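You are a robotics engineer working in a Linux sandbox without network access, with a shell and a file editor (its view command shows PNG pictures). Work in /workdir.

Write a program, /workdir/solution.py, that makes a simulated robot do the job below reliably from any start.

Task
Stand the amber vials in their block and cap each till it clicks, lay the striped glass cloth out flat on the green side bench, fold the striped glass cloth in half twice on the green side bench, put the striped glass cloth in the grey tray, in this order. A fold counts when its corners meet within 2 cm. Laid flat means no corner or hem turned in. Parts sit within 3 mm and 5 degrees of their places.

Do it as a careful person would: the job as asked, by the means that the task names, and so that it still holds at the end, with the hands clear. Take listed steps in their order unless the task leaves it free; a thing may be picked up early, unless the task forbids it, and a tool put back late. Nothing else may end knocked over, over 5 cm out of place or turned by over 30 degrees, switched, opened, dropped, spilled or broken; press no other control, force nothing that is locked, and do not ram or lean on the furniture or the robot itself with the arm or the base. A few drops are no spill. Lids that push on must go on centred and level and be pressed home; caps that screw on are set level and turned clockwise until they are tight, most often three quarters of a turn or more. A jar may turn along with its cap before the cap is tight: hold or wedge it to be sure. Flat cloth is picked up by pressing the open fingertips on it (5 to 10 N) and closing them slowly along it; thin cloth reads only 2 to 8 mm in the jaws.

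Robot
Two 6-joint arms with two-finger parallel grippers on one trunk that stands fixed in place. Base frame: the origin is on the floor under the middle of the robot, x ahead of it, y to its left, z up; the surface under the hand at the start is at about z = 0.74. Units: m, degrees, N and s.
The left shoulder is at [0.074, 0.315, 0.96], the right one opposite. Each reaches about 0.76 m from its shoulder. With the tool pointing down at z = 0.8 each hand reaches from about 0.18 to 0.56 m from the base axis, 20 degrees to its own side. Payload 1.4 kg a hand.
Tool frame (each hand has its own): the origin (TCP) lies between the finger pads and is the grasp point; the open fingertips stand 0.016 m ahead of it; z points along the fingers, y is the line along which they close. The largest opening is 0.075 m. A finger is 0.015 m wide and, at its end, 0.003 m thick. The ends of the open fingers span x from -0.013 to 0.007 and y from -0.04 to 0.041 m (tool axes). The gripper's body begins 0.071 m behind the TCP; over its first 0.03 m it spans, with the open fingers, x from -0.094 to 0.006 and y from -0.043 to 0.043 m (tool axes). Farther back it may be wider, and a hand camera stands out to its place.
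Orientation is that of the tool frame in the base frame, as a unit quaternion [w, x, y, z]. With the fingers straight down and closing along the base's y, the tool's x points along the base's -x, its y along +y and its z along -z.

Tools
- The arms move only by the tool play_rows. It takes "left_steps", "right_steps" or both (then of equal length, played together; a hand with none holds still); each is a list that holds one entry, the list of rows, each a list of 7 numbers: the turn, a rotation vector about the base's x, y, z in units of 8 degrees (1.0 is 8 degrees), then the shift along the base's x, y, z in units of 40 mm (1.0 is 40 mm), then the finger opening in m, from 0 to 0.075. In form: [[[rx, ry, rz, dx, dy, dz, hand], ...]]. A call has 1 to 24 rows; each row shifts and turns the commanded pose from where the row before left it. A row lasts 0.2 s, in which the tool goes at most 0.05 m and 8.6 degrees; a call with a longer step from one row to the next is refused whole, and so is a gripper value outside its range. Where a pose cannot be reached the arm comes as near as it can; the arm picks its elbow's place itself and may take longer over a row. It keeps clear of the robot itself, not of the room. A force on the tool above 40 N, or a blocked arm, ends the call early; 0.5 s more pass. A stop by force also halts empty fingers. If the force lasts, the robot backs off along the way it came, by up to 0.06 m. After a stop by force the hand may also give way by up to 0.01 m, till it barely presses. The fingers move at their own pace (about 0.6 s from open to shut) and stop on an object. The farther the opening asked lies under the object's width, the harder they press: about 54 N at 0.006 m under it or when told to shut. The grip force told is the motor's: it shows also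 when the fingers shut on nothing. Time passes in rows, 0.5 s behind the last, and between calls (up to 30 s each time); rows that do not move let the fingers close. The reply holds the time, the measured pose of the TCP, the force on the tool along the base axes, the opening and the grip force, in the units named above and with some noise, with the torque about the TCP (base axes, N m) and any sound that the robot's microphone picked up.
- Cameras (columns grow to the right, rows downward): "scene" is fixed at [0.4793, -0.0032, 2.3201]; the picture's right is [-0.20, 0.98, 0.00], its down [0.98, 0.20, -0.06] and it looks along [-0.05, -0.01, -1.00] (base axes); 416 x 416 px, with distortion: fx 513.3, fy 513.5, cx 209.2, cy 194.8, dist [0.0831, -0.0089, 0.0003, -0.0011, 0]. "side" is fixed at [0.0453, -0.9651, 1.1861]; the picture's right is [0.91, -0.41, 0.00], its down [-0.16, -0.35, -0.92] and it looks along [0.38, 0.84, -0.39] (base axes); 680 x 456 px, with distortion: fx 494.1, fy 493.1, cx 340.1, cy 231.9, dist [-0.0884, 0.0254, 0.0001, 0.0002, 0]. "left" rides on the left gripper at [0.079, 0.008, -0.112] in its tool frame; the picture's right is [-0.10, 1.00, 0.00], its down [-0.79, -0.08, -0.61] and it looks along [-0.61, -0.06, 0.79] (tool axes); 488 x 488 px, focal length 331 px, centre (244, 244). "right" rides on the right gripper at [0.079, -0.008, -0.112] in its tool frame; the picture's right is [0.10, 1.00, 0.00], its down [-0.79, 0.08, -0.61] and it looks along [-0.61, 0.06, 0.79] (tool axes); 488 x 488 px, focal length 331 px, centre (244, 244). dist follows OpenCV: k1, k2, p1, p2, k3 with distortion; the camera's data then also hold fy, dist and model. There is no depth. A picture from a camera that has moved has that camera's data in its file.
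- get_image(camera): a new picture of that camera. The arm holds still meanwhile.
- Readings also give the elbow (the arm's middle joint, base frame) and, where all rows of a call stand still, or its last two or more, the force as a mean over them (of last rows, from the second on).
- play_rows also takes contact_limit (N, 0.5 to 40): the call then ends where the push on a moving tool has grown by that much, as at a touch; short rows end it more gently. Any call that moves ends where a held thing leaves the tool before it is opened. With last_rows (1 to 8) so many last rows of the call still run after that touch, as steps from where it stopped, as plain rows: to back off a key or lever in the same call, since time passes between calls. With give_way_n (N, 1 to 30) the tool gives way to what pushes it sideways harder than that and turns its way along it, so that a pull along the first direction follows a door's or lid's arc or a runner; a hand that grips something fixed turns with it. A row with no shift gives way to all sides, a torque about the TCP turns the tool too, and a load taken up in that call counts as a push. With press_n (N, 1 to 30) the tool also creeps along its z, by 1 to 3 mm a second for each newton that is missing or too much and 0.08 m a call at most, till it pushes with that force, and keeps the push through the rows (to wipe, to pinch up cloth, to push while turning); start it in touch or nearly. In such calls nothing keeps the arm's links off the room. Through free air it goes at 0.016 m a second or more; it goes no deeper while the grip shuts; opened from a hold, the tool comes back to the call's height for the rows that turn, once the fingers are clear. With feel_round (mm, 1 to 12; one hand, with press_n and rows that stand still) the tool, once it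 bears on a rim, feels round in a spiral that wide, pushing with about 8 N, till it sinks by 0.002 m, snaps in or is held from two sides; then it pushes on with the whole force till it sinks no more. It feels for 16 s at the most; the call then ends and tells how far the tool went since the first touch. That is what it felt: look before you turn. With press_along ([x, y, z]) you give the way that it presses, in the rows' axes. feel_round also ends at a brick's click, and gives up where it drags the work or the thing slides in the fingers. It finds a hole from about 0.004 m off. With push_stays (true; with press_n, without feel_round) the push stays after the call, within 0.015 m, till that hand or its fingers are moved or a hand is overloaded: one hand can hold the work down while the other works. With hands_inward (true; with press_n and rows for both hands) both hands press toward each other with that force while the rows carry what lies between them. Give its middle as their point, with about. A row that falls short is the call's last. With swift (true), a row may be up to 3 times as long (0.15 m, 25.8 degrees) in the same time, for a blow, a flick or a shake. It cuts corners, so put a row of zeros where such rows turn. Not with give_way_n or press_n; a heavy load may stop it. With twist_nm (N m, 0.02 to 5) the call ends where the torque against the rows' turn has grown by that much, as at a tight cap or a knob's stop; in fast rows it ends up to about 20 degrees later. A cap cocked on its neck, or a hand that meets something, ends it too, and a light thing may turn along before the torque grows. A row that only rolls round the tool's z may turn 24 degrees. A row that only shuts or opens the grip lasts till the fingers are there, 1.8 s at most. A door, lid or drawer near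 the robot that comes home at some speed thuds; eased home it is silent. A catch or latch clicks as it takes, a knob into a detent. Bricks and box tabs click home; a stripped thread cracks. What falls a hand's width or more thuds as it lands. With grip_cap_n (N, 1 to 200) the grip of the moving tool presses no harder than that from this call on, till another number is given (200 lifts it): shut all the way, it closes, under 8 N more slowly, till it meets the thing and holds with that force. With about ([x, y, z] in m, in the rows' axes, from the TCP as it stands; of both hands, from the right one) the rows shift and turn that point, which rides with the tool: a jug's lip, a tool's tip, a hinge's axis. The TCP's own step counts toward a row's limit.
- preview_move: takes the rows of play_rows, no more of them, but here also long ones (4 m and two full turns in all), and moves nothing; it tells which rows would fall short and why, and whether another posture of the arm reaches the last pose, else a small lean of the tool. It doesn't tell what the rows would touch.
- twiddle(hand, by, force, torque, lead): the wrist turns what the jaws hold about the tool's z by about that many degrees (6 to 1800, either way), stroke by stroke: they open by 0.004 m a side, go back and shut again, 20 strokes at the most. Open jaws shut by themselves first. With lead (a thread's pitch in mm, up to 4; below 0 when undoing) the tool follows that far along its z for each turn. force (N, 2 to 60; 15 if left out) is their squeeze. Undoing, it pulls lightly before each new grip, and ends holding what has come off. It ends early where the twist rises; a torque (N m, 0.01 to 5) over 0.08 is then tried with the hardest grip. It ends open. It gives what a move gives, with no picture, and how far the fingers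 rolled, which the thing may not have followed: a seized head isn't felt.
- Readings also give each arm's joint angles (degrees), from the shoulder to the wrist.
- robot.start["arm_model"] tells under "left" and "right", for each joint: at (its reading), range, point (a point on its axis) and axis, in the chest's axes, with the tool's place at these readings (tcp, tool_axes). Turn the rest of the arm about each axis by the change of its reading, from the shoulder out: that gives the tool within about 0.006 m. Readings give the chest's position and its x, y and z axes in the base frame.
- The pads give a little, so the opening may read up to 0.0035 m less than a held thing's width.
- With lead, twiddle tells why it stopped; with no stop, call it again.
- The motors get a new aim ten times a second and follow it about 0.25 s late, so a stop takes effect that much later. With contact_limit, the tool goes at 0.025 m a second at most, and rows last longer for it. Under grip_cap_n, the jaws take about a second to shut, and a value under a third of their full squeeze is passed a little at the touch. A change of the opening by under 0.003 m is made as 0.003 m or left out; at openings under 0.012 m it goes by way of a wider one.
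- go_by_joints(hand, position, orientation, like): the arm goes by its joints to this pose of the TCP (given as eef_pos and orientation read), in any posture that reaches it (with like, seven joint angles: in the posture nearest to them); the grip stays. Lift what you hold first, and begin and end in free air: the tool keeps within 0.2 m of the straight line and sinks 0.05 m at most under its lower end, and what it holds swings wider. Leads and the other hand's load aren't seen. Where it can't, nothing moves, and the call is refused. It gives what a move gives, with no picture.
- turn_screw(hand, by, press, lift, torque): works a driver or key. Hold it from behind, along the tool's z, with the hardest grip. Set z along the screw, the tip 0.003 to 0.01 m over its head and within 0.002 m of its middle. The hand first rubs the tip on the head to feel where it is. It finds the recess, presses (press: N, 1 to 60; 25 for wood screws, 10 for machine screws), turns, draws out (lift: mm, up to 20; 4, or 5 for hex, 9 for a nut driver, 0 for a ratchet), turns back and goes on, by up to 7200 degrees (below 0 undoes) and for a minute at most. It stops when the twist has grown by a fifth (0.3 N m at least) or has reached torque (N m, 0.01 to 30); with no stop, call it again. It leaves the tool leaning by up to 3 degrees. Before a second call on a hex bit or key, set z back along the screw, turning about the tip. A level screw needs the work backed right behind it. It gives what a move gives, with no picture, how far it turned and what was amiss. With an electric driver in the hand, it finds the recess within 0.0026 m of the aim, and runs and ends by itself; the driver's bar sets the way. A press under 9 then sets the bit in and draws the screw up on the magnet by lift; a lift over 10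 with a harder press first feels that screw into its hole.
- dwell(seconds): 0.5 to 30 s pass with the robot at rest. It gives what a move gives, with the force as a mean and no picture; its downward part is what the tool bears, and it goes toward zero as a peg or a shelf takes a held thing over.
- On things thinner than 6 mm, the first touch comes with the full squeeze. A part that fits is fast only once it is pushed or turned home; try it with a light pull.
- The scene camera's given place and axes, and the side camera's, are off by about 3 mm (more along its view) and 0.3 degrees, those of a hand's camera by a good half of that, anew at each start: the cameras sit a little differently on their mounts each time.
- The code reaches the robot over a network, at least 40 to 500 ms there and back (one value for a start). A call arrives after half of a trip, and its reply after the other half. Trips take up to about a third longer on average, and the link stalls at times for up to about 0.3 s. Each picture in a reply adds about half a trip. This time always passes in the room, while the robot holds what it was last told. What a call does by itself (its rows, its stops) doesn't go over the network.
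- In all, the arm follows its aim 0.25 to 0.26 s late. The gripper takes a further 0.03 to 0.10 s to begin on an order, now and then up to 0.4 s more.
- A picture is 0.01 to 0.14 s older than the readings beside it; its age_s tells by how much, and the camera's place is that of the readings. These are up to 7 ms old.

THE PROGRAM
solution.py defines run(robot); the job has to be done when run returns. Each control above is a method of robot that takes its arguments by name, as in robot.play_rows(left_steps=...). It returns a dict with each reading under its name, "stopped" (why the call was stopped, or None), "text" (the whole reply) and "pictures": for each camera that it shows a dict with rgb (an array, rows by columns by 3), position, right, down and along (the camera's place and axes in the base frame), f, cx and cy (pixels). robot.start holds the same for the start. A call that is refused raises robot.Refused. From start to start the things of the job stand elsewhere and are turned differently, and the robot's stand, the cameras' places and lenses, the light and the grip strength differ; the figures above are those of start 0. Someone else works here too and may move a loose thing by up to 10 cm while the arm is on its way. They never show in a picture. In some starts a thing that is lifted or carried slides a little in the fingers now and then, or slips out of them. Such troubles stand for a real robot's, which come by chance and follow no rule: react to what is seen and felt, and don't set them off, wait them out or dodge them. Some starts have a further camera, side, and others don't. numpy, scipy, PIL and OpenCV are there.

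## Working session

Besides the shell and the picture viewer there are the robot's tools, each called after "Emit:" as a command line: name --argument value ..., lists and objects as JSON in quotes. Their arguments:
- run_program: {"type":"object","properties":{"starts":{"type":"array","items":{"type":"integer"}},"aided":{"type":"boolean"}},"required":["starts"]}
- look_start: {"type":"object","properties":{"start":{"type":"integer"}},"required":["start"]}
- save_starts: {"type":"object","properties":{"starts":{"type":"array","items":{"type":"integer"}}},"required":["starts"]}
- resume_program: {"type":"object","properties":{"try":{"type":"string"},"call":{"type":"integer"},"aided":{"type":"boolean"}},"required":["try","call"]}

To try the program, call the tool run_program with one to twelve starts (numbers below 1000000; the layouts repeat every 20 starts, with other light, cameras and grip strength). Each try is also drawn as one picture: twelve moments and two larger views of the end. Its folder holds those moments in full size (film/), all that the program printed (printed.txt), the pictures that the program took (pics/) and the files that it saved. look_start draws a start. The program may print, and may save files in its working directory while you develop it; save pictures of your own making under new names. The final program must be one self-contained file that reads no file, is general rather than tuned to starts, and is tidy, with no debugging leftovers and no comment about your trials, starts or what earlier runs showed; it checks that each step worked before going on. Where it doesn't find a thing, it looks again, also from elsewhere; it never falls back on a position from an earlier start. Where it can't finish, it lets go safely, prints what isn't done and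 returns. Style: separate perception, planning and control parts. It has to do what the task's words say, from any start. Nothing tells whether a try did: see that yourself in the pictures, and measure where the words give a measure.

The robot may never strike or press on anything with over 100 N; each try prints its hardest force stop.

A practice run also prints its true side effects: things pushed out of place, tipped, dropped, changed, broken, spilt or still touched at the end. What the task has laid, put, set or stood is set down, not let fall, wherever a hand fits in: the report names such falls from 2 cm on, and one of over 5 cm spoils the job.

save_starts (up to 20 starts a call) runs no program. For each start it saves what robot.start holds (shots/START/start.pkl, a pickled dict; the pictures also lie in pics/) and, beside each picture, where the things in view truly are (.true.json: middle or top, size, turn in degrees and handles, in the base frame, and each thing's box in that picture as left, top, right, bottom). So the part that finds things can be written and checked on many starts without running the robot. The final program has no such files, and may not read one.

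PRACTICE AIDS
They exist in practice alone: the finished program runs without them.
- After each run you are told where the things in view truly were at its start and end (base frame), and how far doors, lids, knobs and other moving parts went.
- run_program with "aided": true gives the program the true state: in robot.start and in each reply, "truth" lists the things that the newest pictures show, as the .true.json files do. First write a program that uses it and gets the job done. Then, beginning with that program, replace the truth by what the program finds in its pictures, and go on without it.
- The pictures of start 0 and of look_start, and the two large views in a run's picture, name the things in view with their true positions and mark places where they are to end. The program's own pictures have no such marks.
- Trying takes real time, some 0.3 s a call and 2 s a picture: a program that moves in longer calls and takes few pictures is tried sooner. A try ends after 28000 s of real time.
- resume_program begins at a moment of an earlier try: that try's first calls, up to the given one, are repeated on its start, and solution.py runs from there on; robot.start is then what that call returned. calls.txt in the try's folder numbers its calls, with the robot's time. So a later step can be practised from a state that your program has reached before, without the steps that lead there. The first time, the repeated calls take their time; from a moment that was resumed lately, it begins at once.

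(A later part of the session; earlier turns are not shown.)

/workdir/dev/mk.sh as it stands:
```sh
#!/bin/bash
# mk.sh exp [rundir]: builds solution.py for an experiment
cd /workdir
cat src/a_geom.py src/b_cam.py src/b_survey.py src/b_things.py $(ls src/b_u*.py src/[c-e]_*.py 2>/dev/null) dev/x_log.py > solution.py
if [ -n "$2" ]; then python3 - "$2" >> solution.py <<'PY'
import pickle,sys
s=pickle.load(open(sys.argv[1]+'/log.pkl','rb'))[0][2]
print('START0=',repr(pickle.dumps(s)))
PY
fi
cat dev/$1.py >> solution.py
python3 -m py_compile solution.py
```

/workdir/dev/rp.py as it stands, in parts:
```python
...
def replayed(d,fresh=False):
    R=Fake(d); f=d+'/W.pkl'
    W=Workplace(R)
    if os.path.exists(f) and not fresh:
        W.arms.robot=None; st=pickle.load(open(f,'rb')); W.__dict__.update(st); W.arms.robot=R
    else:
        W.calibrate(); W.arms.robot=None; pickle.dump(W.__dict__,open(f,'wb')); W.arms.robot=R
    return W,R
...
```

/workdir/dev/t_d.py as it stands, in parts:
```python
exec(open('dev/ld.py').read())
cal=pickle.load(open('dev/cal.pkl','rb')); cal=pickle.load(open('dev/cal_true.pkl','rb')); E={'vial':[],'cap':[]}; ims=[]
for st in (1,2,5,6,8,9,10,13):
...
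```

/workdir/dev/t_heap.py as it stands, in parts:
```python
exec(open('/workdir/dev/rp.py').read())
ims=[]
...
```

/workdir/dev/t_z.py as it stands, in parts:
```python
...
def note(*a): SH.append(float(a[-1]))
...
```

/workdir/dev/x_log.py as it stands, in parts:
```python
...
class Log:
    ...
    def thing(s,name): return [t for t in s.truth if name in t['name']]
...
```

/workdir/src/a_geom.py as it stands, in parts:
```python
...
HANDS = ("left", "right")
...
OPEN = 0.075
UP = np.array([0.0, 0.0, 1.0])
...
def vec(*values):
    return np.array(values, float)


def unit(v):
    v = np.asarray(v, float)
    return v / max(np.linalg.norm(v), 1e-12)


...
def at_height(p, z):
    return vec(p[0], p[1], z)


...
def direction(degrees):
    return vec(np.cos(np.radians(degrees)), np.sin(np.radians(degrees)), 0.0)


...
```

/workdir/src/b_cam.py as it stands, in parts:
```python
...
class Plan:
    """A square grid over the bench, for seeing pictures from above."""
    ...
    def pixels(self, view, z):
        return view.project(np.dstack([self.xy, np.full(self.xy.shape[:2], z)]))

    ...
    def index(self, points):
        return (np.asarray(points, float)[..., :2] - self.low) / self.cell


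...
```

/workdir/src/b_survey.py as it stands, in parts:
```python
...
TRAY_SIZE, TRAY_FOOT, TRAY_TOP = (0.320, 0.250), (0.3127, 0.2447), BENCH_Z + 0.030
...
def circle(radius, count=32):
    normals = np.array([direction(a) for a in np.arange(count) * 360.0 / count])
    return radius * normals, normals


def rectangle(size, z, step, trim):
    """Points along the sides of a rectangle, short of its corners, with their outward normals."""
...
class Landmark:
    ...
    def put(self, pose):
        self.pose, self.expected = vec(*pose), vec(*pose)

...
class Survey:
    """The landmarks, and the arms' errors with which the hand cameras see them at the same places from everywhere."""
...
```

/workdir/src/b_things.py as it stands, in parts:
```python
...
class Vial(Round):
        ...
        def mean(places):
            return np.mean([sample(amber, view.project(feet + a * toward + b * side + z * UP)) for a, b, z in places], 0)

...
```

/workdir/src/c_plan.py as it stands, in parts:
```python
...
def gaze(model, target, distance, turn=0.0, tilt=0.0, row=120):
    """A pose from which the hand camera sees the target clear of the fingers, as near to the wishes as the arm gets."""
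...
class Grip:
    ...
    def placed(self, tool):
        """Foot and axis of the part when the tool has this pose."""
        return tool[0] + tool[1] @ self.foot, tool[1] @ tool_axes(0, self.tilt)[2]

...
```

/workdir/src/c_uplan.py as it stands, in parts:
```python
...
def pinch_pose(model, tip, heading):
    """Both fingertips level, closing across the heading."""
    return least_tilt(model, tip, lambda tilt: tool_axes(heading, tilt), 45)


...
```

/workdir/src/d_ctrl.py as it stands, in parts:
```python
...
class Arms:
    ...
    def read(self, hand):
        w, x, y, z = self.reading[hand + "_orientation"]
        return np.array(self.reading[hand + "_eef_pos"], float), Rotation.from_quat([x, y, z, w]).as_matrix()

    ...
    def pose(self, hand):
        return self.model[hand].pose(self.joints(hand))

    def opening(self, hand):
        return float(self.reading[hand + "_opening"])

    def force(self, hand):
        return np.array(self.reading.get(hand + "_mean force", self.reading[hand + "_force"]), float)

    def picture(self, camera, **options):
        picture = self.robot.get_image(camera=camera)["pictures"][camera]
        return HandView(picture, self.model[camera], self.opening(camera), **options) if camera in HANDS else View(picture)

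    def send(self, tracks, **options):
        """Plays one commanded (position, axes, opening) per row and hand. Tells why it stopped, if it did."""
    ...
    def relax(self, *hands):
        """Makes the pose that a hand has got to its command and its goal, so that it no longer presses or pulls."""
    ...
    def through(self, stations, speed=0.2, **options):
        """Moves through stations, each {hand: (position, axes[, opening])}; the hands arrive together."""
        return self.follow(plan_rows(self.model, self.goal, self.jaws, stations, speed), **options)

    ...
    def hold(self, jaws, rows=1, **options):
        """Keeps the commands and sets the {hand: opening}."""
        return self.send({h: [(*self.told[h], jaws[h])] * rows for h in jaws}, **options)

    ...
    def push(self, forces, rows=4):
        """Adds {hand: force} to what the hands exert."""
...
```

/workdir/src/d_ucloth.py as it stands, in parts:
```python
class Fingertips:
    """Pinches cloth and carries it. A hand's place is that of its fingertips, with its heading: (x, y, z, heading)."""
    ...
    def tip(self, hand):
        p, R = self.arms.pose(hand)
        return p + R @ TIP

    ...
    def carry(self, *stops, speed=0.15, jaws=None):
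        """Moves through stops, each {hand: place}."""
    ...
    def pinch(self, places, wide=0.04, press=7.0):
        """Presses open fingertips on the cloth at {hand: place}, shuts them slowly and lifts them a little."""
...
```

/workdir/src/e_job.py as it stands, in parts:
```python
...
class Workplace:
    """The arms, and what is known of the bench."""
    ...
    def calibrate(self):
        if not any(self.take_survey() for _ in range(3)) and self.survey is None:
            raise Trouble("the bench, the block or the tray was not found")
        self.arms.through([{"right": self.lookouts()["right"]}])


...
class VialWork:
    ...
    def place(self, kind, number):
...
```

```bash
cd /workdir; cat src/a_geom.py src/b_cam.py src/c_plan.py
```

```text
import cv2
import numpy as np
from scipy import ndimage
from scipy.optimize import least_squares, linear_sum_assignment
from scipy.spatial.transform import Rotation

# =====================================================================================================
# Geometry and kinematics
# =====================================================================================================

HANDS = ("left", "right")
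BENCH_Z = 0.74
OPEN = 0.075
UP = np.array([0.0, 0.0, 1.0])
DOWN = np.diag([-1.0, 1.0, -1.0])


def vec(*values):
    return np.array(values, float)


def unit(v):
    v = np.asarray(v, float)
    return v / max(np.linalg.norm(v), 1e-12)


def norm(v):
    return float(np.linalg.norm(v))


def at_height(p, z):
    return vec(p[0], p[1], z)


def rot(v):
    return cv2.Rodrigues(np.asarray(v, float))[0]


def rotvec(R):
    return Rotation.from_matrix(R).as_rotvec()


def wrap(degrees):
    return (degrees + 180.0) % 360.0 - 180.0


def bearing(v):
    return float(np.degrees(np.arctan2(v[1], v[0])))


def direction(degrees):
    return vec(np.cos(np.radians(degrees)), np.sin(np.radians(degrees)), 0.0)


def tool_axes(heading, tilt=0.0, roll=0.0):
    """Fingers down, swung by tilt toward the heading (where the hand camera looks), rolled about the heading."""
    h, t, r = np.radians([heading, tilt, roll])
    return rot([0, 0, h]) @ rot([r, 0, 0]) @ rot([0, -t, 0]) @ DOWN


class Kinematics:
    """One arm's joint chain, from the arm model that the robot reports."""

    def __init__(self, model, chest):
        used = [0, 1, 3, 4, 5, 6]
        points = np.array(model["point"], float)[used] + chest
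        axes = np.array([unit(model["axis"][i]) for i in used])
        tcp, R = np.array(model["tcp"], float) + chest, np.array(model["tool_axes"], float).T
        for j, angle in enumerate(np.radians(np.array(model["at"])[used])):
            back = rot(-angle * axes[j])
            points[j + 1:] = points[j] + (points[j + 1:] - points[j]) @ back.T
            axes[j + 1:] = axes[j + 1:] @ back.T
            tcp, R = points[j] + back @ (tcp - points[j]), back @ R
        self.points, self.axes, self.tcp, self.R = points, np.round(axes), tcp, np.round(R)
        self.limits = np.radians(np.array(model["range"], float)[used])
        self.base = points[0, :2]
        self.wrist = vec(points[5, 0], points[0, 1], points[5, 2])
        self.wrist_in_tool = self.R.T @ (self.wrist - tcp)

    def chain(self, q):
        """Joint points, joint axes, TCP and tool axes at joint angles q (radians)."""
        R, shift = np.eye(3), np.zeros(3)
        points, axes = np.empty((6, 3)), np.empty((6, 3))
        for j in range(6):
            points[j], axes[j] = R @ self.points[j] + shift, R @ self.axes[j]
            R = R @ rot(q[j] * self.axes[j])
            shift = points[j] - R @ self.points[j]
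        return points, axes, R @ self.tcp + shift, R @ self.R

    def forward(self, q):
        return self.chain(q)[2:]

    def solve(self, p, R, offsets=0.0):
        """Joint angles for a tool pose, and how far (degrees) the tightest joint stays inside its range."""
        P = self.points
        wrist = p + R @ self.wrist_in_tool
        out = wrist[:2] - self.base
        swing = np.arctan2(out[1], out[0])
        local = rot([0, 0, -swing]) @ R
        pitch = np.arctan2(local[0, 2], local[2, 2]) % (2 * np.pi)
        yaw = np.arccos(np.clip(local[1, 2] * self.R[1, 2], -1, 1))
        rest = (rot([0, pitch, 0]) @ rot(yaw * self.axes[4])).T @ local @ self.R.T
        roll = np.arctan2(rest[0, 2], rest[0, 0])
        last = self.wrist[2] - P[3, 2]
        r = np.hypot(*out) - (P[1, 0] - P[0, 0]) - last * np.sin(pitch)
        z = wrist[2] - P[1, 2] - last * np.cos(pitch)
        upper, fore = P[2, 2] - P[1, 2], np.hypot(*(P[3] - P[2])[[0, 2]])
        cosine = (r * r + z * z - upper ** 2 - fore ** 2) / (2 * upper * fore)
        bend = np.arccos(np.clip(cosine, -1, 1))
        shoulder = np.arctan2(r, z) - np.arctan2(fore * np.sin(bend), upper + fore * np.cos(bend))
        elbow = bend - np.arctan2(*(P[3] - P[2])[[0, 2]])
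        q = vec(swing * self.axes[0, 2], shoulder, elbow, pitch - shoulder - elbow, yaw, roll)
        read = q - offsets
        margin = min((read - self.limits[:, 0]).min(), (self.limits[:, 1] - read).min(), (bend - 0.2) / 2)
        return q, float(np.degrees(margin)) - 100 * max(cosine - 1, 0)

    def radial(self, p):
        return bearing(np.asarray(p)[:2] - self.base)

    def distance(self, p):
        return norm(np.asarray(p)[:2] - self.base)


class ArmModel(Kinematics):
    """Kinematics with what calibration finds: joint offsets, sag, the camera's seat and the error at mid-reach."""

    USUAL = np.r_[np.radians([0, -0.3, 0.8, 0, 0, 0, 0.45, 0.15]), np.zeros(9)]
    SPREAD = np.r_[np.radians([0.6, 0.5, 0.8, 2.0, 2.0, 2.0, 0.25, 0.15]), 0.0018, 0.0018, 0.0025, [0.003] * 3,
                   [0.002] * 3]

    def __init__(self, start, hand):
        super().__init__(start["arm_model"][hand], np.array(start["chest position"], float))
        picture, model = start["pictures"][hand], start["arm_model"][hand]
        tool = Rotation.from_matrix(np.array(model["tool_axes"], float).T).as_matrix()
        camera = Rotation.from_matrix(np.column_stack([picture[k] for k in ("right", "down", "along")])).as_matrix()
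        self.seat = tool.T @ (np.array(picture["position"]) - start[hand + "_eef_pos"]), tool.T @ camera
        self.errors = self.USUAL.copy()
        self.middle = vec(self.base[0] + 0.39, self.base[1], 0.8)
        self.middle_joints, self.shifts = self.solve(self.middle, DOWN)[0], {}

    def shift(self):
        """The offset of the whole arm with which its error at mid-reach is the calibrated one."""
        key, q = self.errors[:8].tobytes(), self.middle_joints
        if key not in self.shifts:
            self.shifts = {key: self.middle - self.forward(q + self.deviation(q))[0]}
        return self.shifts[key] + self.errors[14:]

    def deviation(self, q):
        e = self.errors
        return e[:6] + vec(0, e[6] * (np.sin(q[1]) - 0.6), 0, e[7] * np.tanh(4 * np.sin(q[1:4].sum())), 0, 0)

    def pose(self, q):
        """The tool's true pose at the joint readings q."""
        p, R = self.forward(q + self.deviation(q))
        return p + self.shift(), R

    def joints(self, p, R):
        """The joint readings at which the tool truly has this pose."""
        q = self.solve(p - self.shift(), R)[0]
        return q - self.deviation(q - self.deviation(q))

    def margin(self, p, R):
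        return self.solve(p - self.shift(), R, self.errors[:6])[1]

    def true_seat(self):
        return self.seat[0] + self.seat[1] @ self.errors[8:11], self.seat[1] @ rot(self.errors[11:14])

    def camera(self, p, R):
        position, axes = self.true_seat()
        return p + R @ position, R @ axes


FINGERTIPS = np.array([[0.004, -0.0395, 0.0139], [0.004, 0.0395, 0.0139]])


def gripper_slabs(opening):
    """The fingers and the gripper's body as convex pieces of eight corners each, in the tool's axes."""
    fin = [(0.016, -0.007, 0.003), (-0.004, -0.024, 0.009), (-0.026, -0.05, 0.017), (-0.045, -0.094, 0.028),
           (-0.058, -0.094, 0.028)]
    slabs = [[(x, side * (opening / 2 + y), z) for z, far, thick in pair for x in (0.007, far) for y in (0, thick)]
             for pair in zip(fin, fin[1:]) for side in (-1, 1)]
    for zs, half in (((-0.056, -0.068), opening / 2 + 0.028), ((-0.068, -0.085), 0.048)):
        slabs.append([(x, y, z) for z in zs for x in (0.007, -0.094) for y in (-half, half)])
    return np.array(slabs)


# =====================================================================================================
# Perception: cameras, colours and edges
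# =====================================================================================================

class View:
    """A picture with its camera's lens and pose (axes: right, down, along as columns)."""

    range = 3.0

    def __init__(self, picture):
        self.rgb = np.asarray(picture["rgb"])
        self.position = np.array(picture["position"], float)
        axes = np.column_stack([picture["right"], picture["down"], picture["along"]])
        self.axes = Rotation.from_matrix(axes).as_matrix()
        self.focal = vec(picture["f"], picture.get("fy", picture["f"]))
        self.centre = vec(picture["cx"], picture["cy"]) - 0.5
        self.dist = np.array(picture.get("dist", np.zeros(5)), float)
        self.clear = np.ones(self.rgb.shape[:2], np.float32)
        self.measure_colours()

    def measure_colours(self):
        """Logarithms of brightness and of colour ratios, the latter freed of the camera's cast by the bench's colour."""
        logs = np.log(cv2.GaussianBlur(self.rgb.astype(np.float32), (0, 0), 0.6) + 8.0)
        self.light = logs.mean(axis=2)
        self.green = logs[..., 1] - 0.5 * (logs[..., 0] + logs[..., 2])
        self.bench_green = float(np.clip(np.percentile(self.green[self.clear > 0], 90), 0.17, 0.26))
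        bench = (self.green > 0.75 * self.bench_green) & (self.green < 0.3) & (self.clear > 0)
        warm = logs[..., 0] - logs[..., 2]
        self.bench_light = float(np.median(self.light[bench] if bench.sum() > 500 else self.light))
        warm -= np.median(warm[bench]) + 0.07 if bench.sum() > 500 else 0.0
        self.red, self.amber = warm / 2 - self.green, warm / 2 + self.green

    def hide(self, points, border):
        """Marks the picture of a convex thing as telling nothing."""
        shape = np.zeros(self.clear.shape, np.uint8)
        cv2.fillConvexPoly(shape, cv2.convexHull(np.round(self.project(points)).astype(np.int32)), 1)
        self.clear[cv2.dilate(shape, np.ones((2 * border + 1,) * 2, np.uint8)) > 0] = 0

    def project(self, points, pose=None):
        position, axes = pose or (self.position, self.axes)
        local = (np.asarray(points, float) - position) @ axes
        xy = local[..., :2] / np.maximum(local[..., 2:], 1e-3)
        return self.distort(xy) * self.focal + self.centre

    def distort(self, xy):
        if not self.dist.any():
            return xy
        k1, k2, p1, p2, k3 = self.dist
        x, y = xy[..., 0], xy[..., 1]
        r2 = np.minimum(x * x + y * y, 2.0)
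        gain = 1 + r2 * (k1 + r2 * (k2 + r2 * k3))
        return np.stack([x * gain + 2 * p1 * x * y + p2 * (r2 + 2 * x * x),
                         y * gain + 2 * p2 * x * y + p1 * (r2 + 2 * y * y)], axis=-1)

    def rays(self, pixels):
        seen = (np.asarray(pixels, float) - self.centre) / self.focal
        xy = seen
        for _ in range(6):
            xy = xy + seen - self.distort(xy)
        return np.concatenate([xy, np.ones_like(xy[..., :1])], axis=-1) @ self.axes.T

    def on_plane(self, pixels, z):
        rays = self.rays(pixels)
        return self.position + rays * (z - self.position[2]) / np.minimum(rays[..., 2:], -1e-3)


class HandView(View):
    """A hand camera's picture. Its pose follows the arm's calibration; the gripper is masked out."""

    range = 0.8

    def __init__(self, picture, model, opening, border=7):
        super().__init__(picture)
        self.model, self.opening, self.play = model, opening, np.zeros(6)
        tool = self.axes @ model.seat[1].T
        self.joints = model.solve(self.position - tool @ model.seat[0], tool)[0]
        for slab in gripper_slabs(opening):
            cv2.fillConvexPoly(self.clear, cv2.convexHull(self.project(slab, model.true_seat()).astype(np.int32)), 0)
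        self.clear[380:] = 0
        self.clear = cv2.erode(self.clear, np.ones((2 * border + 1,) * 2, np.uint8))
        self.measure_colours()
        self.refresh()

    def refresh(self):
        self.tool = self.model.pose(self.joints + self.play)
        self.position, self.axes = self.model.camera(*self.tool)
        return self


def sample(image, pixels, outside=0.0):
    pixels = np.asarray(pixels, float)
    return ndimage.map_coordinates(image, [pixels[..., 1], pixels[..., 0]], order=1, cval=outside)


def greenness(view, pixels):
    """1 on the bare bench, 0 on things that are not green, nan where the picture does not tell."""
    level = np.clip(sample(view.green, pixels) / view.bench_green, 0.0, 1.0)
    return np.where(sample(view.clear, pixels) > 0.99, level, np.nan)


class Plan:
    """A square grid over the bench, for seeing pictures from above."""

    def __init__(self, low, high, cell):
        self.low, self.cell = np.asarray(low, float)[:2], cell
        self.xy = np.stack(np.meshgrid(*(np.arange(low[i], high[i], cell) for i in (0, 1)), indexing="ij"), axis=-1)

    def pixels(self, view, z):
        return view.project(np.dstack([self.xy, np.full(self.xy.shape[:2], z)]))

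    def point(self, index, z=BENCH_Z):
        return at_height(self.low + np.asarray(index, float) * self.cell, z)

    def index(self, points):
        return (np.asarray(points, float)[..., :2] - self.low) / self.cell


def trace_edges(view, image, points, normals, reach, tangents=None):
    """Searches across a projected outline for where the image rises outward, or a list of images changes either way.

    Gives those pixels, the directions of the search and which of them were found."""
    start = view.project(points)
    along = view.project(points + 1e-4 * (np.cross(UP, normals) if tangents is None else tangents)) - start
    across = along[:, ::-1] * (1, -1) / np.maximum(np.linalg.norm(along, axis=1, keepdims=True), 1e-9)
    across *= np.sign(np.sum((view.project(points + 1e-4 * normals) - start) * across, axis=1))[:, None]
    steps = np.arange(-reach - 1.0, reach + 1.01, 0.5)
    pixels = start[:, None] + steps[None, :, None] * across[:, None]
    values = np.array([sample(layer, pixels) for layer in (image if isinstance(image, list) else [image])])
    rise = values[..., 4:] - values[..., :-4]
    rise = np.linalg.norm(rise, axis=0) if isinstance(image, list) else rise[0]
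    best = rise.argmax(axis=1)
    inner = np.clip(best, 1, rise.shape[1] - 2)
    a, b, c = (rise[np.arange(len(points)), inner + k] for k in (-1, 0, 1))
    offset = steps[2:-2][inner] + 0.25 * np.clip((a - c) / np.minimum(a - 2 * b + c, -1e-6), -1, 1)
    found = (b > 0.06) & (best == inner) & (sample(view.clear, pixels).min(axis=1) > 0.99)
    return start + offset[:, None] * across, across, found


def largest(mask):
    labels, count = ndimage.label(mask)
    return labels == np.argmax(np.bincount(labels.ravel())[1:]) + 1 if count else mask


def peaks(score, least, apart, most):
    """Indices of the highest local maxima."""
    found = np.argwhere((score >= least) & (score == ndimage.maximum_filter(score, 2 * apart + 1)))
    return found[np.argsort(-score[tuple(found.T)])[:most]]


def find_fingertips(views):
    """Pixels of the two open fingertips, which stand dark at the same place in all these pictures of one hand."""
    light = np.percentile([v.light for v in views], 75, axis=0).astype(np.float32)
    tips = []
    for u, v in np.round(views[0].project(FINGERTIPS, views[0].model.seat)).astype(int):
        patch = cv2.resize(light[v - 28:v + 32, u - 30:u + 30], None, fx=4, fy=4, interpolation=cv2.INTER_CUBIC)
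        labels = ndimage.label(patch < (np.percentile(patch, 3) + np.median(patch[:60])) / 2)[0]
        rows, columns = np.nonzero(labels == np.argmax(np.bincount(labels[-1], minlength=2)[1:]) + 1)
        if len(rows) < 500 or rows.min() == 0:
            return None
        end = rows < rows.min() + 32
        tips.append((vec(columns[end].mean(), rows[end].mean()) + 0.5) / 4 - 0.5 + (u - 30, v - 28))
    return np.array(tips)


# =====================================================================================================
# Planning: paths, views and grips
# =====================================================================================================

def line(model, start, end, count):
    """Poses from start to end: straight where the arm can, else by way of its joints."""
    (p0, R0), (p1, R1) = start, end
    turn, parts = rotvec(R1 @ R0.T), np.arange(1, count + 1) / count
    poses = [(p0 + (p1 - p0) * s, rot(turn * s) @ R0) for s in parts]
    if min(model.margin(p, R) for p, R in poses) < min(model.margin(p0, R0), model.margin(p1, R1), 1.5) - 0.2:
        q0, q1 = model.joints(p0, R0), model.joints(p1, R1)
        poses = [model.pose(q0 + (q1 - q0) * s) for s in parts]
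    return poses


def plan_rows(models, poses, jaws, stations, speed, turn_speed=38.0):
    """One (position, axes, opening) per row and hand, from the present poses through the stations."""
    hands = [h for h in HANDS if any(h in station for station in stations)]
    tracks, jaws = {h: [] for h in hands}, dict(jaws)
    for station in stations:
        goals = {h: (np.asarray(station[h][0], float), station[h][1]) if h in station else poses[h] for h in hands}
        jaws.update({h: station[h][2] for h in station if len(station[h]) > 2})
        count = 1
        while True:
            lines = {h: line(models[h], poses[h], goals[h], count) for h in hands}
            excess = max(max(norm(b[0] - a[0]) / speed, np.degrees(norm(rotvec(b[1] @ a[1].T))) / turn_speed)
                         for h in hands for a, b in zip([poses[h]] + lines[h], lines[h])) / 0.2
            if excess <= 1.0 or count > 200:
                break
            count = max(count + 1, int(np.ceil(count * excess)))
        for h in hands:
            tracks[h] += [(p, R, jaws[h]) for p, R in lines[h]]
        poses = goals
    return tracks


def lookout(model, outward, heading):
    """A high pose near the arm's base, turned this many degrees to the arm's own side."""
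    side = np.sign(model.base[1])
    return at_height(model.base, 1.0) + 0.22 * direction(side * outward), tool_axes(side * heading, 5)


def gaze(model, target, distance, turn=0.0, tilt=0.0, row=120):
    """A pose from which the hand camera sees the target clear of the fingers, as near to the wishes as the arm gets."""
    sight = model.seat[1] @ unit([0, (row - 244) / 331, 1])
    options = [(abs(t - tilt) + 0.3 * abs(a - turn), t, a) for t in range(-20, 61, 4) for a in turn + np.arange(-90, 91, 15)]
    for _, t, a in sorted(options):
        R = tool_axes(model.radial(target) + a, t)
        p = target - R @ (distance * sight + model.seat[0])
        if p[2] > BENCH_Z + 0.10 and model.margin(p, R) > 3 and model.distance(p) > 0.17:
            return p, R
    return None


def hand_cloud(model, opening):
    """Points on the fingers, the gripper's body, the wrist and the camera, in the tool's axes."""
    corners = gripper_slabs(opening).reshape(-1, 2, 2, 2, 3)
    steps = [np.array([(1 - s, s) for s in np.linspace(0, 1, n)]) for n in (4, 5, 2)]
    points = np.einsum("ai,bj,ck,nijkx->nabcx", *steps, corners).reshape(-1, 3)
    wrist = [circle(0.036, 10)[0] + (0, 0, z) for z in (-0.1, -0.13, -0.16)]
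    camera = model.seat[0] + np.array(np.meshgrid(*[(-0.013, 0.013)] * 3)).reshape(3, -1).T
    rod = np.linspace(model.seat[0], (0.02, 0, model.seat[0][2]), 5) + (0, 0, 0.008)
    return np.vstack([points, *wrist, camera, rod])


class Room:
    """What a hand must keep clear of: posts (x, y, radius, top) on the bench, and the wall behind it."""

    def __init__(self, posts, survey):
        self.posts, self.wall = np.array(posts, float).reshape(-1, 4), survey.bench.pose[0] + BENCH_DEPTH
        self.on_bench = lambda spot: survey.ends[0] + 0.06 < spot[1] < survey.ends[1] - 0.06

    def clearance(self, points):
        beside = np.linalg.norm(points[:, None, :2] - self.posts[:, :2], axis=2) - self.posts[:, 2]
        return min(np.maximum(beside, 2 * (points[:, 2:] - self.posts[:, 3])).min(initial=1.0), self.wall - points[:, 0].max())


class Grip:
    """How an upright part is held: the tool's tilt, and the part's foot in the tool's axes."""

    def __init__(self, kind, tilt):
        sine, cosine = np.sin(np.radians(tilt)), np.cos(np.radians(tilt))
        point = vec(-0.002, 0, 0.007) if kind is VIAL else vec(0.0005, 0, 0.0105)
        height = 0.035 if kind is VIAL else 0.002 + 0.0055 * cosine + 0.0065 * abs(sine)
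        self.kind, self.tilt, self.foot = kind, tilt, point + height * vec(sine, 0, cosine)
        self.wide, self.loose = 2 * kind.radius + 0.016, 2 * kind.radius + 0.007

    def pose(self, foot, heading):
        R = tool_axes(heading, self.tilt)
        return foot - R @ self.foot, R

    def placed(self, tool):
        """Foot and axis of the part when the tool has this pose."""
        return tool[0] + tool[1] @ self.foot, tool[1] @ tool_axes(0, self.tilt)[2]

    def see(self, view):
        """Measures how the part sits in the fingers. Tells whether it was made out."""
        (p, R), (foot, axis), kind = view.tool, self.placed(view.tool), self.kind
        best = kind.fit(view, foot, axis, R, (0.0012, 0.0005, 0.0005, 0.006))
        if best[2] < 0.7:
            pivot = p + R @ vec(0, 0, 0.009)
            tries = [(pivot + turn @ (foot - pivot) + R @ shift, turn @ axis)
                     for turn in (rot(lean * R[:, 1]) for lean in (0, -0.2, 0.2, -0.4, 0.4))
                     for shift in ((0, 0, 0), (0, 0, 0.005), (0, 0, 0.01), (-0.005, 0, 0), (0.005, 0, 0))]
            slid = max((kind.fit(view, *start, R, (0.003, 0.0005, 0.003, 0.1)) for start in tries), key=lambda fit: fit[2])
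            best = slid if slid[2] > best[2] + 0.25 else best
        note("  held", (R.T @ (best[0] - p) - self.foot) * 1e3, "lean %.1f" % np.degrees(np.cross(axis, best[1]) @ R[:, 1]), "%.2f" % best[2])
        if best[2] > 0.45:
            axis = R.T @ best[1]
            self.foot, self.tilt = R.T @ (best[0] - p), float(np.degrees(np.arctan2(-axis[0], -axis[2])))
        view.hide(kind.hull(*self.placed(view.tool)), 3)
        return best[2] > 0.45

    def best_heading(self, model, foot, opening, room, across=None):
        """(cost, heading) of the best way to hold the hand at a part that stands here, if given across the block."""
        cloud, best = hand_cloud(model, opening), (np.inf, None)
        wish, most, space = (model.radial(foot), 130, 0.012) if across is None else (across, 40, 0.006)
        for turn in sorted(range(-most, most + 1, 10), key=abs):
            p, R = self.pose(foot, wish + turn)
            cost = 0.01 * abs(turn)
            margin = min(model.margin(p + z * UP, R) for z in (0.0, 0.085))
            if cost < best[0] and margin > 1.5:
                points = p + cloud @ R.T
                gap = min(room.clearance(points), points[cloud[:, 2] < -0.05, 2].min() - BENCH_Z - 0.004)
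                best = min(best, (cost + max(6 - margin, 0) / 3 + (3 * max(1 - gap / space, 0)) ** 2, wish + turn))
        return best


def plan_pick(model, kind, source, room, target, across):
    """(cost, grip, heading) for taking a part so that it can also be put on the target, if there is one."""
    best = (np.inf, None, None)
    for tilt in (5, 0, 10, 15, -5, 20, -10, 25, 30, -15, 35, -20, 40, 45, 50):
        grip, cost = Grip(kind, tilt), abs(tilt - 3) / 15
        if cost < best[0]:
            take, heading = grip.best_heading(model, source, grip.wide, room)
            if target is not None and cost + take < best[0]:
                cost += grip.best_heading(model, target, grip.loose, room, across)[0]
            if cost + take < best[0]:
                best = (cost + take, grip, heading)
    return best


def free_spot(model, grip, room):
    """(foot, heading) for setting a held part down within easy reach and apart from everything."""
    spots = [at_height(model.base, BENCH_Z) + r * direction(a) for r in np.arange(0.26, 0.5, 0.03) for a in range(-50, 51, 8)]
    spots = [(max(0.06 - room.clearance(spot[None] - UP), 0) * 100 + abs(model.distance(spot) - 0.36) * 10, tuple(spot))
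             for spot in spots if spot[0] > room.wall - BENCH_DEPTH + 0.05 and room.on_bench(spot)]
    options = [(cost + best[0], spot, best[1]) for cost, spot in sorted(spots)[:12]
               for best in [grip.best_heading(model, vec(*spot), grip.wide, room)] if best[1] is not None]
    return (vec(*min(options)[1]), min(options)[2]) if options else None
```

```bash
cd /workdir; cat > dev/cal.py <<'EOF'
exec(open('/workdir/dev/rp.py').read())
import sys
for d in sys.argv[1:]:
    W,R=replayed(d); S=W.survey
    st=pickle.load(open(d+'/log.pkl','rb'))[0][2]
    pickle.dump(dict(start=st,errors={h:W.models[h].errors for h in HANDS},marks=[m.pose for m in (S.bench,S.block,S.tray)],ends=S.ends),open(d+'/cal.pkl','wb'))
EOF
python3 dev/cal.py runs/016_start{4,44,64}; sed -n 1,220p src/b_survey.py
```

```text
# =====================================================================================================
# Perception: the bench, the block and the tray, and the arms' calibration on them
# =====================================================================================================

BENCH_DEPTH = 0.60
BLOCK_SIZE, BLOCK_TOP, HOLE_PITCH, HOLE_RADIUS = (0.0525, 0.1724), BENCH_Z + 0.022, 0.0418, 0.0128
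TRAY_SIZE, TRAY_FOOT, TRAY_TOP = (0.320, 0.250), (0.3127, 0.2447), BENCH_Z + 0.030
WHOLE_BENCH = Plan((0.05, -1.0), (1.0, 1.1), 0.004)


def circle(radius, count=32):
    normals = np.array([direction(a) for a in np.arange(count) * 360.0 / count])
    return radius * normals, normals


def rectangle(size, z, step, trim):
    """Points along the sides of a rectangle, short of its corners, with their outward normals."""
    points, normals = [], []
    for angle in (0, 90, 180, 270):
        out, half = direction(angle), size[1 - angle // 90 % 2] / 2 - trim
        for along in np.linspace(-half, half, int(2 * half / step) + 2):
            points.append(out * size[angle // 90 % 2] / 2 + direction(angle + 90) * along + z * UP)
            normals.append(out)
    return np.array(points), np.array(normals)


class Landmark:
    """A thing of known outline that lies on the bench at pose (x, y, yaw in radians).

    Its rise is how much higher than that it lay in the last picture that it was fitted to."""

    def __init__(self, parts, spread):
        """Each part: points, normals, whether it is a hole, and its side (1 or -1: seen only from outside or inside)."""
        self.points, self.normals = (np.vstack([part[i] for part in parts]) for i in (0, 1))
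        self.holes, self.sides = (np.concatenate([np.full(len(part[0]), part[i]) for part in parts]) for i in (2, 3))
        self.pose, self.expected, self.spread, self.rise = None, None, vec(*spread), 0.0

    def put(self, pose):
        self.pose, self.expected = vec(*pose), vec(*pose)

    def placed(self, points, pose=None):
        x, y, yaw, rise = (*self.pose, self.rise) if pose is None else pose
        return np.asarray(points, float) @ rot([0, 0, yaw]).T + (x, y, rise)

    def covers(self, points, size, margin):
        local = (np.asarray(points, float)[..., :2] - self.pose[:2]) @ rot([0, 0, self.pose[2]])[:2, :2]
        return np.all(np.abs(local) < np.array(size) / 2 + margin, axis=-1)

    def outline(self, view):
        """Numbers, points and normals of the part of the outline that faces this camera."""
        points, normals = self.placed(self.points), self.normals @ rot([0, 0, self.pose[2]]).T
        offsets = points - view.position
        near = (offsets @ view.axes[:, 2] > 0.05) & (np.linalg.norm(offsets, axis=1) < view.range)
        shown = np.nonzero(near & (self.sides * np.sum(offsets * normals, axis=1) <= 0))[0]
        return shown, points[shown], normals[shown]

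    def sight(self, view, reach):
        shown, points, normals = self.outline(view)
        pixels, across, found = trace_edges(view, view.green, points, normals, reach)
        holes = self.holes[shown]
        pixels[holes], _, found[holes] = trace_edges(view, [view.light], points[holes], normals[holes], reach)
        return self.points[shown[found]], pixels[found], across[found]

    def misfit(self, view, sighting, pose=None):
        points, pixels, across = sighting
        return np.sum((view.project(self.placed(points, pose)) - pixels) * across, axis=1)

    def agreement(self, view):
        """What share of the outline in view lies on an edge."""
        shown = np.sum(sample(view.clear, view.project(self.outline(view)[1])) > 0.99)
        return np.sum(np.abs(self.misfit(view, self.sight(view, 2))) < 1.2) / max(shown, 30)

    def follow(self, view, reaches=(6, 3, 2), rise=1e-5):
        """Fits the pose to this one picture, and the rise within about the given one. Tells how well they then agree."""
        for reach in reaches:
            sighting, before, spread = self.sight(view, reach), vec(*self.pose, 0), vec(0.01, 0.01, 0.01, rise)
            fit = least_squares(lambda pose: np.r_[self.misfit(view, sighting, pose), (pose - before) / spread],
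                                vec(*self.pose, self.rise), loss="soft_l1", f_scale=0.5, x_scale=0.001).x
            self.pose, self.rise = fit[:3], fit[3]
        return self.agreement(view)


def make_bench():
    along = np.arange(-1.1, 1.1, 0.02)[:, None] * vec(0, 1, 0) + BENCH_Z * UP
    return Landmark([(along + vec(x, 0, 0), np.tile(vec(way, 0, 0), (len(along), 1)), False, 0)
                     for x, way in ((0.0, 1), (BENCH_DEPTH, -1))], (0.015, 0.001, 0.0005))


def hole_centres():
    return np.array([vec(0, (i - 1.5) * HOLE_PITCH, BLOCK_TOP) for i in range(4)])


def make_block():
    rim, normals = circle(HOLE_RADIUS, 16)
    return Landmark([(*rectangle(BLOCK_SIZE, BLOCK_TOP, 0.006, 0.004), False, 0)]
                    + [(rim + centre, normals, True, 0) for centre in hole_centres()], (0.012, 0.012, 0.1))


def make_tray():
    return Landmark([(*rectangle(TRAY_SIZE, TRAY_TOP, 0.012, 0.025), False, -1),
                     (*rectangle(TRAY_FOOT, BENCH_Z, 0.012, 0.025), False, 1)], (0.012, 0.012, 0.1))


def find_bench_edge(view):
    """x of the bench's near edge: the place where a strip as deep as the bench is greenest."""
    profile = np.nansum(greenness(view, WHOLE_BENCH.pixels(view, BENCH_Z)) > 0.5, axis=1).astype(float)
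    depth = int(round(BENCH_DEPTH / WHOLE_BENCH.cell))
    strips = np.convolve(np.minimum(profile, 60), np.ones(depth), "valid")
    return WHOLE_BENCH.point((np.argmax(strips) - 0.5, 0))[0] if strips.max() > 40 * depth else None


def find_bench_ends(views, near):
    """The lowest and the highest y at which the pictures show the bench."""
    plan = Plan((near + 0.05, -1.2), (near + BENCH_DEPTH - 0.05, 1.3), 0.01)
    bare = np.any([greenness(view, plan.pixels(view, BENCH_Z)) > 0.6 for view in views], axis=0)
    return plan.xy[0, np.nonzero(largest(ndimage.binary_opening(bare, iterations=3)).any(axis=0))[0][[0, -1]], 1]


def find_box(view, size, z, yaws):
    """Best match, as (score, pose), for a rectangle of this size that is not green and has bare bench round it."""
    plan, pixels = WHOLE_BENCH, WHOLE_BENCH.pixels(view, z)
    level = greenness(view, pixels)
    lit = np.clip((sample(view.light, pixels) - view.bench_light + 1.0) / 0.5, 0, 1)
    bare = np.nan_to_num(np.clip(2 * level - 0.9, -0.5, 0.5)).astype(np.float32)
    solid = np.where(bare < 0, -bare * lit * (sample(view.red, pixels) < 0.3), -bare).astype(np.float32)
    reach = int(0.7 * np.hypot(*size) / plan.cell)
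    offsets = np.stack(np.mgrid[-reach:reach + 1, -reach:reach + 1], axis=-1) * plan.cell
    best = (0.0, None)
    for yaw in np.radians(yaws):
        beyond = (np.abs(offsets @ rot([0, 0, yaw])[:2, :2]) - np.array(size) / 2).max(axis=-1)
        inside, ring = beyond < 0, (beyond > 0.002) & (beyond < 0.14 * max(size))
        score = sum(cv2.filter2D(image, -1, (kernel / kernel.sum()).astype(np.float32), borderType=cv2.BORDER_CONSTANT)
                    for image, kernel in ((solid, inside), (bare, ring)))
        peak = np.unravel_index(score.argmax(), score.shape)
        if score[peak] > best[0]:
            best = (float(score[peak]), vec(*plan.point(peak)[:2], yaw))
    return best


class Survey:
    """The landmarks, and the arms' errors with which the hand cameras see them at the same places from everywhere."""

    PLAY = np.radians(0.12)

    def __init__(self, models):
        self.models, self.views, self.tips, self.ends = models, [], {}, None
        self.bench, self.block, self.tray = make_bench(), make_block(), make_tray()

    def landmarks(self):
        return [mark for mark in (self.bench, self.block, self.tray) if mark.pose is not None]

    def views_of(self, hand):
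        return [view for view in self.views if view.model is self.models[hand]]

    def align_wrist(self, hand):
        """A first guess: the wrist offsets with which the landmarks' outlines part green from not green."""
        model = self.models[hand]
        grid = np.radians(np.stack(np.meshgrid(*[np.linspace(-6, 6, 11)] * 3), axis=-1).reshape(-1, 3))
        score = -np.sum(grid ** 2, axis=1) * 500
        for view in self.views_of(hand):
            level = np.where(view.clear > 0, np.clip(view.green / view.bench_green, 0, 1) - 0.5, 0)
            level = np.pad(cv2.GaussianBlur(level.astype(np.float32), (0, 0), 4), 1)
            cameras = []
            for joint in (3, 4, 5):
                model.errors[joint] += 0.01
                cameras.append(model.camera(*model.pose(view.joints)))
                model.errors[joint] -= 0.01
            for mark in self.landmarks():
                shown, points, normals = mark.outline(view)
                for way in (-1, 1):
                    probes = (points + way * 0.008 * normals)[~mark.holes[shown]]
                    base = view.project(probes)
                    slopes = np.array([view.project(probes, camera) - base for camera in cameras]) / 0.01
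                    index = np.clip(base + np.tensordot(grid, slopes, 1) + 1.5, 0, len(level) - 1).astype(int)
                    score += way * level[index[..., 1], index[..., 0]].sum(axis=1)
        model.errors[3:6] += grid[score.argmax()]

    def adjust(self, reaches):
        """Least squares over the arms' errors, the landmarks' poses and each picture's play in the joints."""
        marks = self.landmarks()
        unknowns = [self.models[h].errors for h in HANDS] + [m.pose for m in marks] + [v.play for v in self.views]
        spread = np.concatenate([ArmModel.SPREAD] * 2 + [m.spread for m in marks] + [[self.PLAY] * 6] * len(self.views))
        prior = np.concatenate([ArmModel.USUAL] * 2 + [m.expected for m in marks] + [np.zeros(6 * len(self.views))])
        places = np.split(np.arange(len(prior)), np.cumsum([len(u) for u in unknowns])[:-1])

        def add(misfit, involved, sigma, scale):
            errors, slopes = misfit(), []
            for k in involved:
                for j in range(len(unknowns[k])):
                    unknowns[k][j] += 1e-6
                    slopes.append((misfit() - errors) / 1e-6)
                    unknowns[k][j] -= 1e-6
            columns, slopes = np.concatenate([places[k] for k in involved]), np.array(slopes)
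            weighted = slopes / (1 + (errors / scale) ** 2) / sigma ** 2
            normal[np.ix_(columns, columns)] += weighted @ slopes.T
            pull[columns] -= weighted @ errors

        def misfits(view, seen):
            return np.concatenate([mark.misfit(view, sighting) for mark, sighting in zip(marks, seen)])

        for reach in reaches:
            sightings = [[mark.sight(view.refresh(), reach) for mark in marks] for view in self.views]
            for _ in range(2):
                normal, pull = np.diag(spread ** -2), (prior - np.concatenate(unknowns)) / spread ** 2
                for arm, hand in enumerate(HANDS):
                    model, views = self.models[hand], self.views_of(hand)
                    if self.tips.get(hand) is not None:
                        add(lambda: np.ravel(views[0].project(FINGERTIPS, model.true_seat()) - self.tips[hand]),
                            [arm], 0.6, 20.0)
                    for view in views:
                        number = self.views.index(view)
                        add(lambda: misfits(view.refresh(), sightings[number]),
                            [arm, *range(2, 2 + len(marks)), 2 + len(marks) + number], 1.2, reach / 4)
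                step = np.linalg.solve(normal, pull)
                for unknown, columns in zip(unknowns, places):
                    unknown += step[columns]
        for view in self.views:
            view.refresh()
```

```bash
cd /workdir; cat > dev/x_cloth.py <<'EOF'
import os
START=int(os.getcwd().split('start')[-1].split('_')[0]); VAR=START//20
def ticket():
    for k in range(999):
        try: os.mkdir('/workdir/dev/tickets/%d'%k); note('ticket',k); return k
        except FileExistsError: pass
def workplace(R,src=None):
    if src is None or R.start['t']<0.5:
        W=Workplace(R); W.calibrate(); S=W.survey
        C=dict(start=R.log[0][2],errors={h:W.models[h].errors for h in HANDS},marks=[m.pose for m in (S.bench,S.block,S.tray)],ends=S.ends)
    else:
        C=pickle.load(open('/workdir/runs/%s_start%d/cal.pkl'%(src,START),'rb')); R.start=C['start']; W=Workplace(R); S=W.survey=Survey(W.models); S.ends=C['ends']
        for m,p in zip((S.bench,S.block,S.tray),C['marks']): m.put(p)
        A=W.arms; A.reading=R.dwell(seconds=.5)
        for h in HANDS: W.models[h].errors[:]=C['errors'][h]; A.jaws[h]=A.opening(h) if A.opening(h)>.01 else 0.0
        A.relax(*HANDS)
    pickle.dump(C,open('cal.pkl','wb')); return W
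class X:
    def __init__(s,R,src=None):
        s.R=R; s.W=W=workplace(R,src); s.A=W.arms; s.F=Fingertips(s.A); s.M=W.models
        s.near=W.survey.bench.pose[0]
        t=W.survey.tray.placed(rectangle(TRAY_SIZE,0,.005,0)[0]); s.y0=t[t[:,0]<s.near+.38,1].max(); s.y1=W.survey.block.pose[1]-.086
        s.yc=s.y0+.265; s.xn=max(s.near+.03,.25)
        if min(s.A.jaws.values())>0: s.home()
    def home(s,*hands):
        s.F.carry({h:vec(*(s.M[h].base+.25*direction(25*np.sign(s.M[h].base[1]))[:2]),.93,0) for h in hands or HANDS},speed=.22,jaws=OPEN)
    def corners(s,tag='',cams=()):
        s.R.get_image(camera='scene'); c=s.R.thing('cloth'); C=np.array(c[0]['own_corners'])
        note(tag,'#',s.R.n,'t',s.A.reading['t'],str(np.round(C*1e3).astype(int).tolist()).replace(' ',''),c[0]['lies_open'],'top',c[0]['top_z'],[s.A.opening(h) for h in HANDS])
        for k in cams:
            if k in s.R.start['pictures']: s.snap(k,tag)
        return C
    def snap(s,k,tag):
        cv2.imwrite('s%03d_%s_%s.png'%(s.R.n,tag,k),s.R.get_image(camera=k)['pictures'][k]['rgb'][:,:,::-1])
    def overview(s,tag):
        s.A.through([{h:gaze(s.M[h],vec(s.xn+.14,s.yc,.74),.45,0,20,125) for h in HANDS}],speed=.22); s.A.hold({h:OPEN for h in HANDS})
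        V=[s.A.picture(h) for h in HANDS]; C=s.corners(tag)
        plan=Plan((s.near-.03,s.yc-.33),(s.near+.47,s.yc+.33),.0012); acc=0; wt=0
        for v in V:
            px=plan.pixels(v,.742).astype(np.float32); w=cv2.remap(cv2.distanceTransform(np.pad(v.clear,1).astype(np.uint8),cv2.DIST_L2,3)[1:-1,1:-1],px[...,0],px[...,1],cv2.INTER_LINEAR)[...,None]**2+1e-6
            acc=acc+w*cv2.remap(v.rgb[:,:,::-1].copy(),px[...,0],px[...,1],cv2.INTER_CUBIC); wt=wt+w
        im=(acc/wt).astype(np.uint8)
        for k,p in enumerate(C):
            i,j=plan.index(p).astype(int); cv2.circle(im,(int(j),int(i)),4,(0,255,255),1)
        cv2.imwrite('o%03d_%s.png'%(s.R.n,tag),im); return C
    def both(s,x,z,w,y=None,hd=None):
        y=s.yc if y is None else y
        return {h:vec(x,y+k*w/2,z,s.F.heading[h] if hd is None else hd[h]) for h,k in (('left',1),('right',-1))}
    def stretch(s,x,z,w,most):
        while w<most:
            w+=.02; s.F.carry(s.both(x,z,w)); sep=s.F.tip('left')[1]-s.F.tip('right')[1]
            if sep<w-.014: break
        note('  taut',w,sep); s.F.carry(s.both(x,z,sep+.002)); return sep+.002
    def tail(s,h):
        k=1 if h=='left' else -1; p=s.F.place(h); x=s.xn+.17; hd=0
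        s.F.carry({h:vec(x,s.yc+k*.0,1.0,hd)},{h:vec(x,s.yc-k*.05,1.3,hd)},speed=.2)
        s.F.carry({h:vec(x,s.yc+k*.12,1.12,hd)},{h:vec(x,s.yc+k*.26,1.0,hd)},speed=.15)
    def unpinch(s,places,wide,press=4):
        A=s.A; poses={h:pinch_pose(s.M[h],p[:3]+.02*UP,p[3]) for h,p in places.items()}
        s.F.carry({h:p+(0,0,.015,0) for h,p in places.items()},speed=.08)
        A.through([{h:(p-.021*UP,R) for h,(p,R) in poses.items()}],speed=.04)
        A.push({h:-(press-np.clip(A.force(h)[2],0,press))*UP for h in places},rows=2)
        A.send({h:[(*A.told[h],o) for o in np.r_[np.linspace(0,wide,7)[1:],wide]] for h in places})
        A.through([poses],speed=.06)
def inward(c,i,d=0.02):
    return at_height(c[i]+d*unit(at_height(c[(i+1)%4]-c[i],0))+d*unit(at_height(c[(i-1)%4]-c[i],0)),.74)
EOF
cat > dev/e11.py <<'EOF'
exec(open('/workdir/dev/x_cloth.py').read())
def go(R):
    x=X(R,'016'); F=x.F; A=x.A; M=x.M
    c=x.corners('start'); h='right'
    for k,(wide,press) in enumerate([(.075,7),(.04,15),(.06,4),(.075,14),(.04,7),(.025,7)]):
        p=vec(c[:,0].mean()+.055,c[:,1].mean()+(-.1,0,-.05)[k%3],.74,0)
        F.pinch({h:p},wide,press); x.snap(h,'p%d'%k); F.carry({h:p+(0,0,.07,0)}); x.corners('up%d'%k,[h])
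        x.unpinch({h:p},wide); F.carry({h:p+(0,0,.07,0)}); c=x.corners('down%d'%k,[h])
EOF
rm -rf dev/tickets; mkdir dev/tickets; dev/mk.sh e11
```

```text
(no output)
```

Emit:
resume_program --try "016_start44" --call 146 --aided true

```text
start 44: the program ran to its end; ended at 378 s after 116 calls; force stops 0; side effects: none; picture: runs/017_start44/film.png
truly, at the start (base frame, m): amber vial middle [0.343, 0.385, 0.766], turned -177.0 degrees; amber vial middle [0.585, 0.19, 0.766], turned 149.0 degrees; amber vial middle [0.355, 0.505, 0.766], turned -74.0 degrees; amber vial middle [0.368, 0.283, 0.766], turned 83.0 degrees; white snap cap middle [0.422, 0.194, 0.746], turned -39.0 degrees; white snap cap middle [0.353, 0.214, 0.746], turned 129.0 degrees; white snap cap middle [0.435, 0.528, 0.746], turned 178.0 degrees; white snap cap middle [0.635, 0.428, 0.746], turned -114.0 degrees; striped glass cloth middle [0.466, 0.012, 0.761], its own corners [[0.581, -0.015, 0.741], [0.501, -0.1, 0.746], [0.477, 0.011, 0.805], [0.438, 0.166, 0.745]], 25% lying open; green side bench top [0.542, -0.04, 0.74], turned -90.0 degrees; grey tray top [0.43, -0.48, 0.744], turned -91.0 degrees; long vial block middle [0.442, 0.33, 0.751], turned -90.0 degrees
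truly, at the end (base frame, m): amber vial middle [0.343, 0.385, 0.766], turned -177.0 degrees; amber vial middle [0.585, 0.19, 0.766], turned 149.0 degrees; amber vial middle [0.355, 0.505, 0.766], turned -74.0 degrees; amber vial middle [0.368, 0.283, 0.766], turned 83.0 degrees; white snap cap middle [0.422, 0.194, 0.746], turned -39.0 degrees; white snap cap middle [0.353, 0.214, 0.746], turned 129.0 degrees; white snap cap middle [0.435, 0.528, 0.746], turned 178.0 degrees; white snap cap middle [0.635, 0.428, 0.746], turned -114.0 degrees; striped glass cloth middle [0.357, -0.135, 0.747], its own corners [[0.274, -0.297, 0.749], [0.275, -0.276, 0.743], [0.248, 0.008, 0.753], [0.254, 0.039, 0.741]], 38% lying open; green side bench top [0.542, -0.04, 0.74], turned -90.0 degrees; grey tray top [0.43, -0.48, 0.744], turned -91.0 degrees; long vial block middle [0.442, 0.33, 0.751], turned -90.0 degrees; grey tray middle [0.43, -0.48, 0.755], turned -91.0 degrees
```

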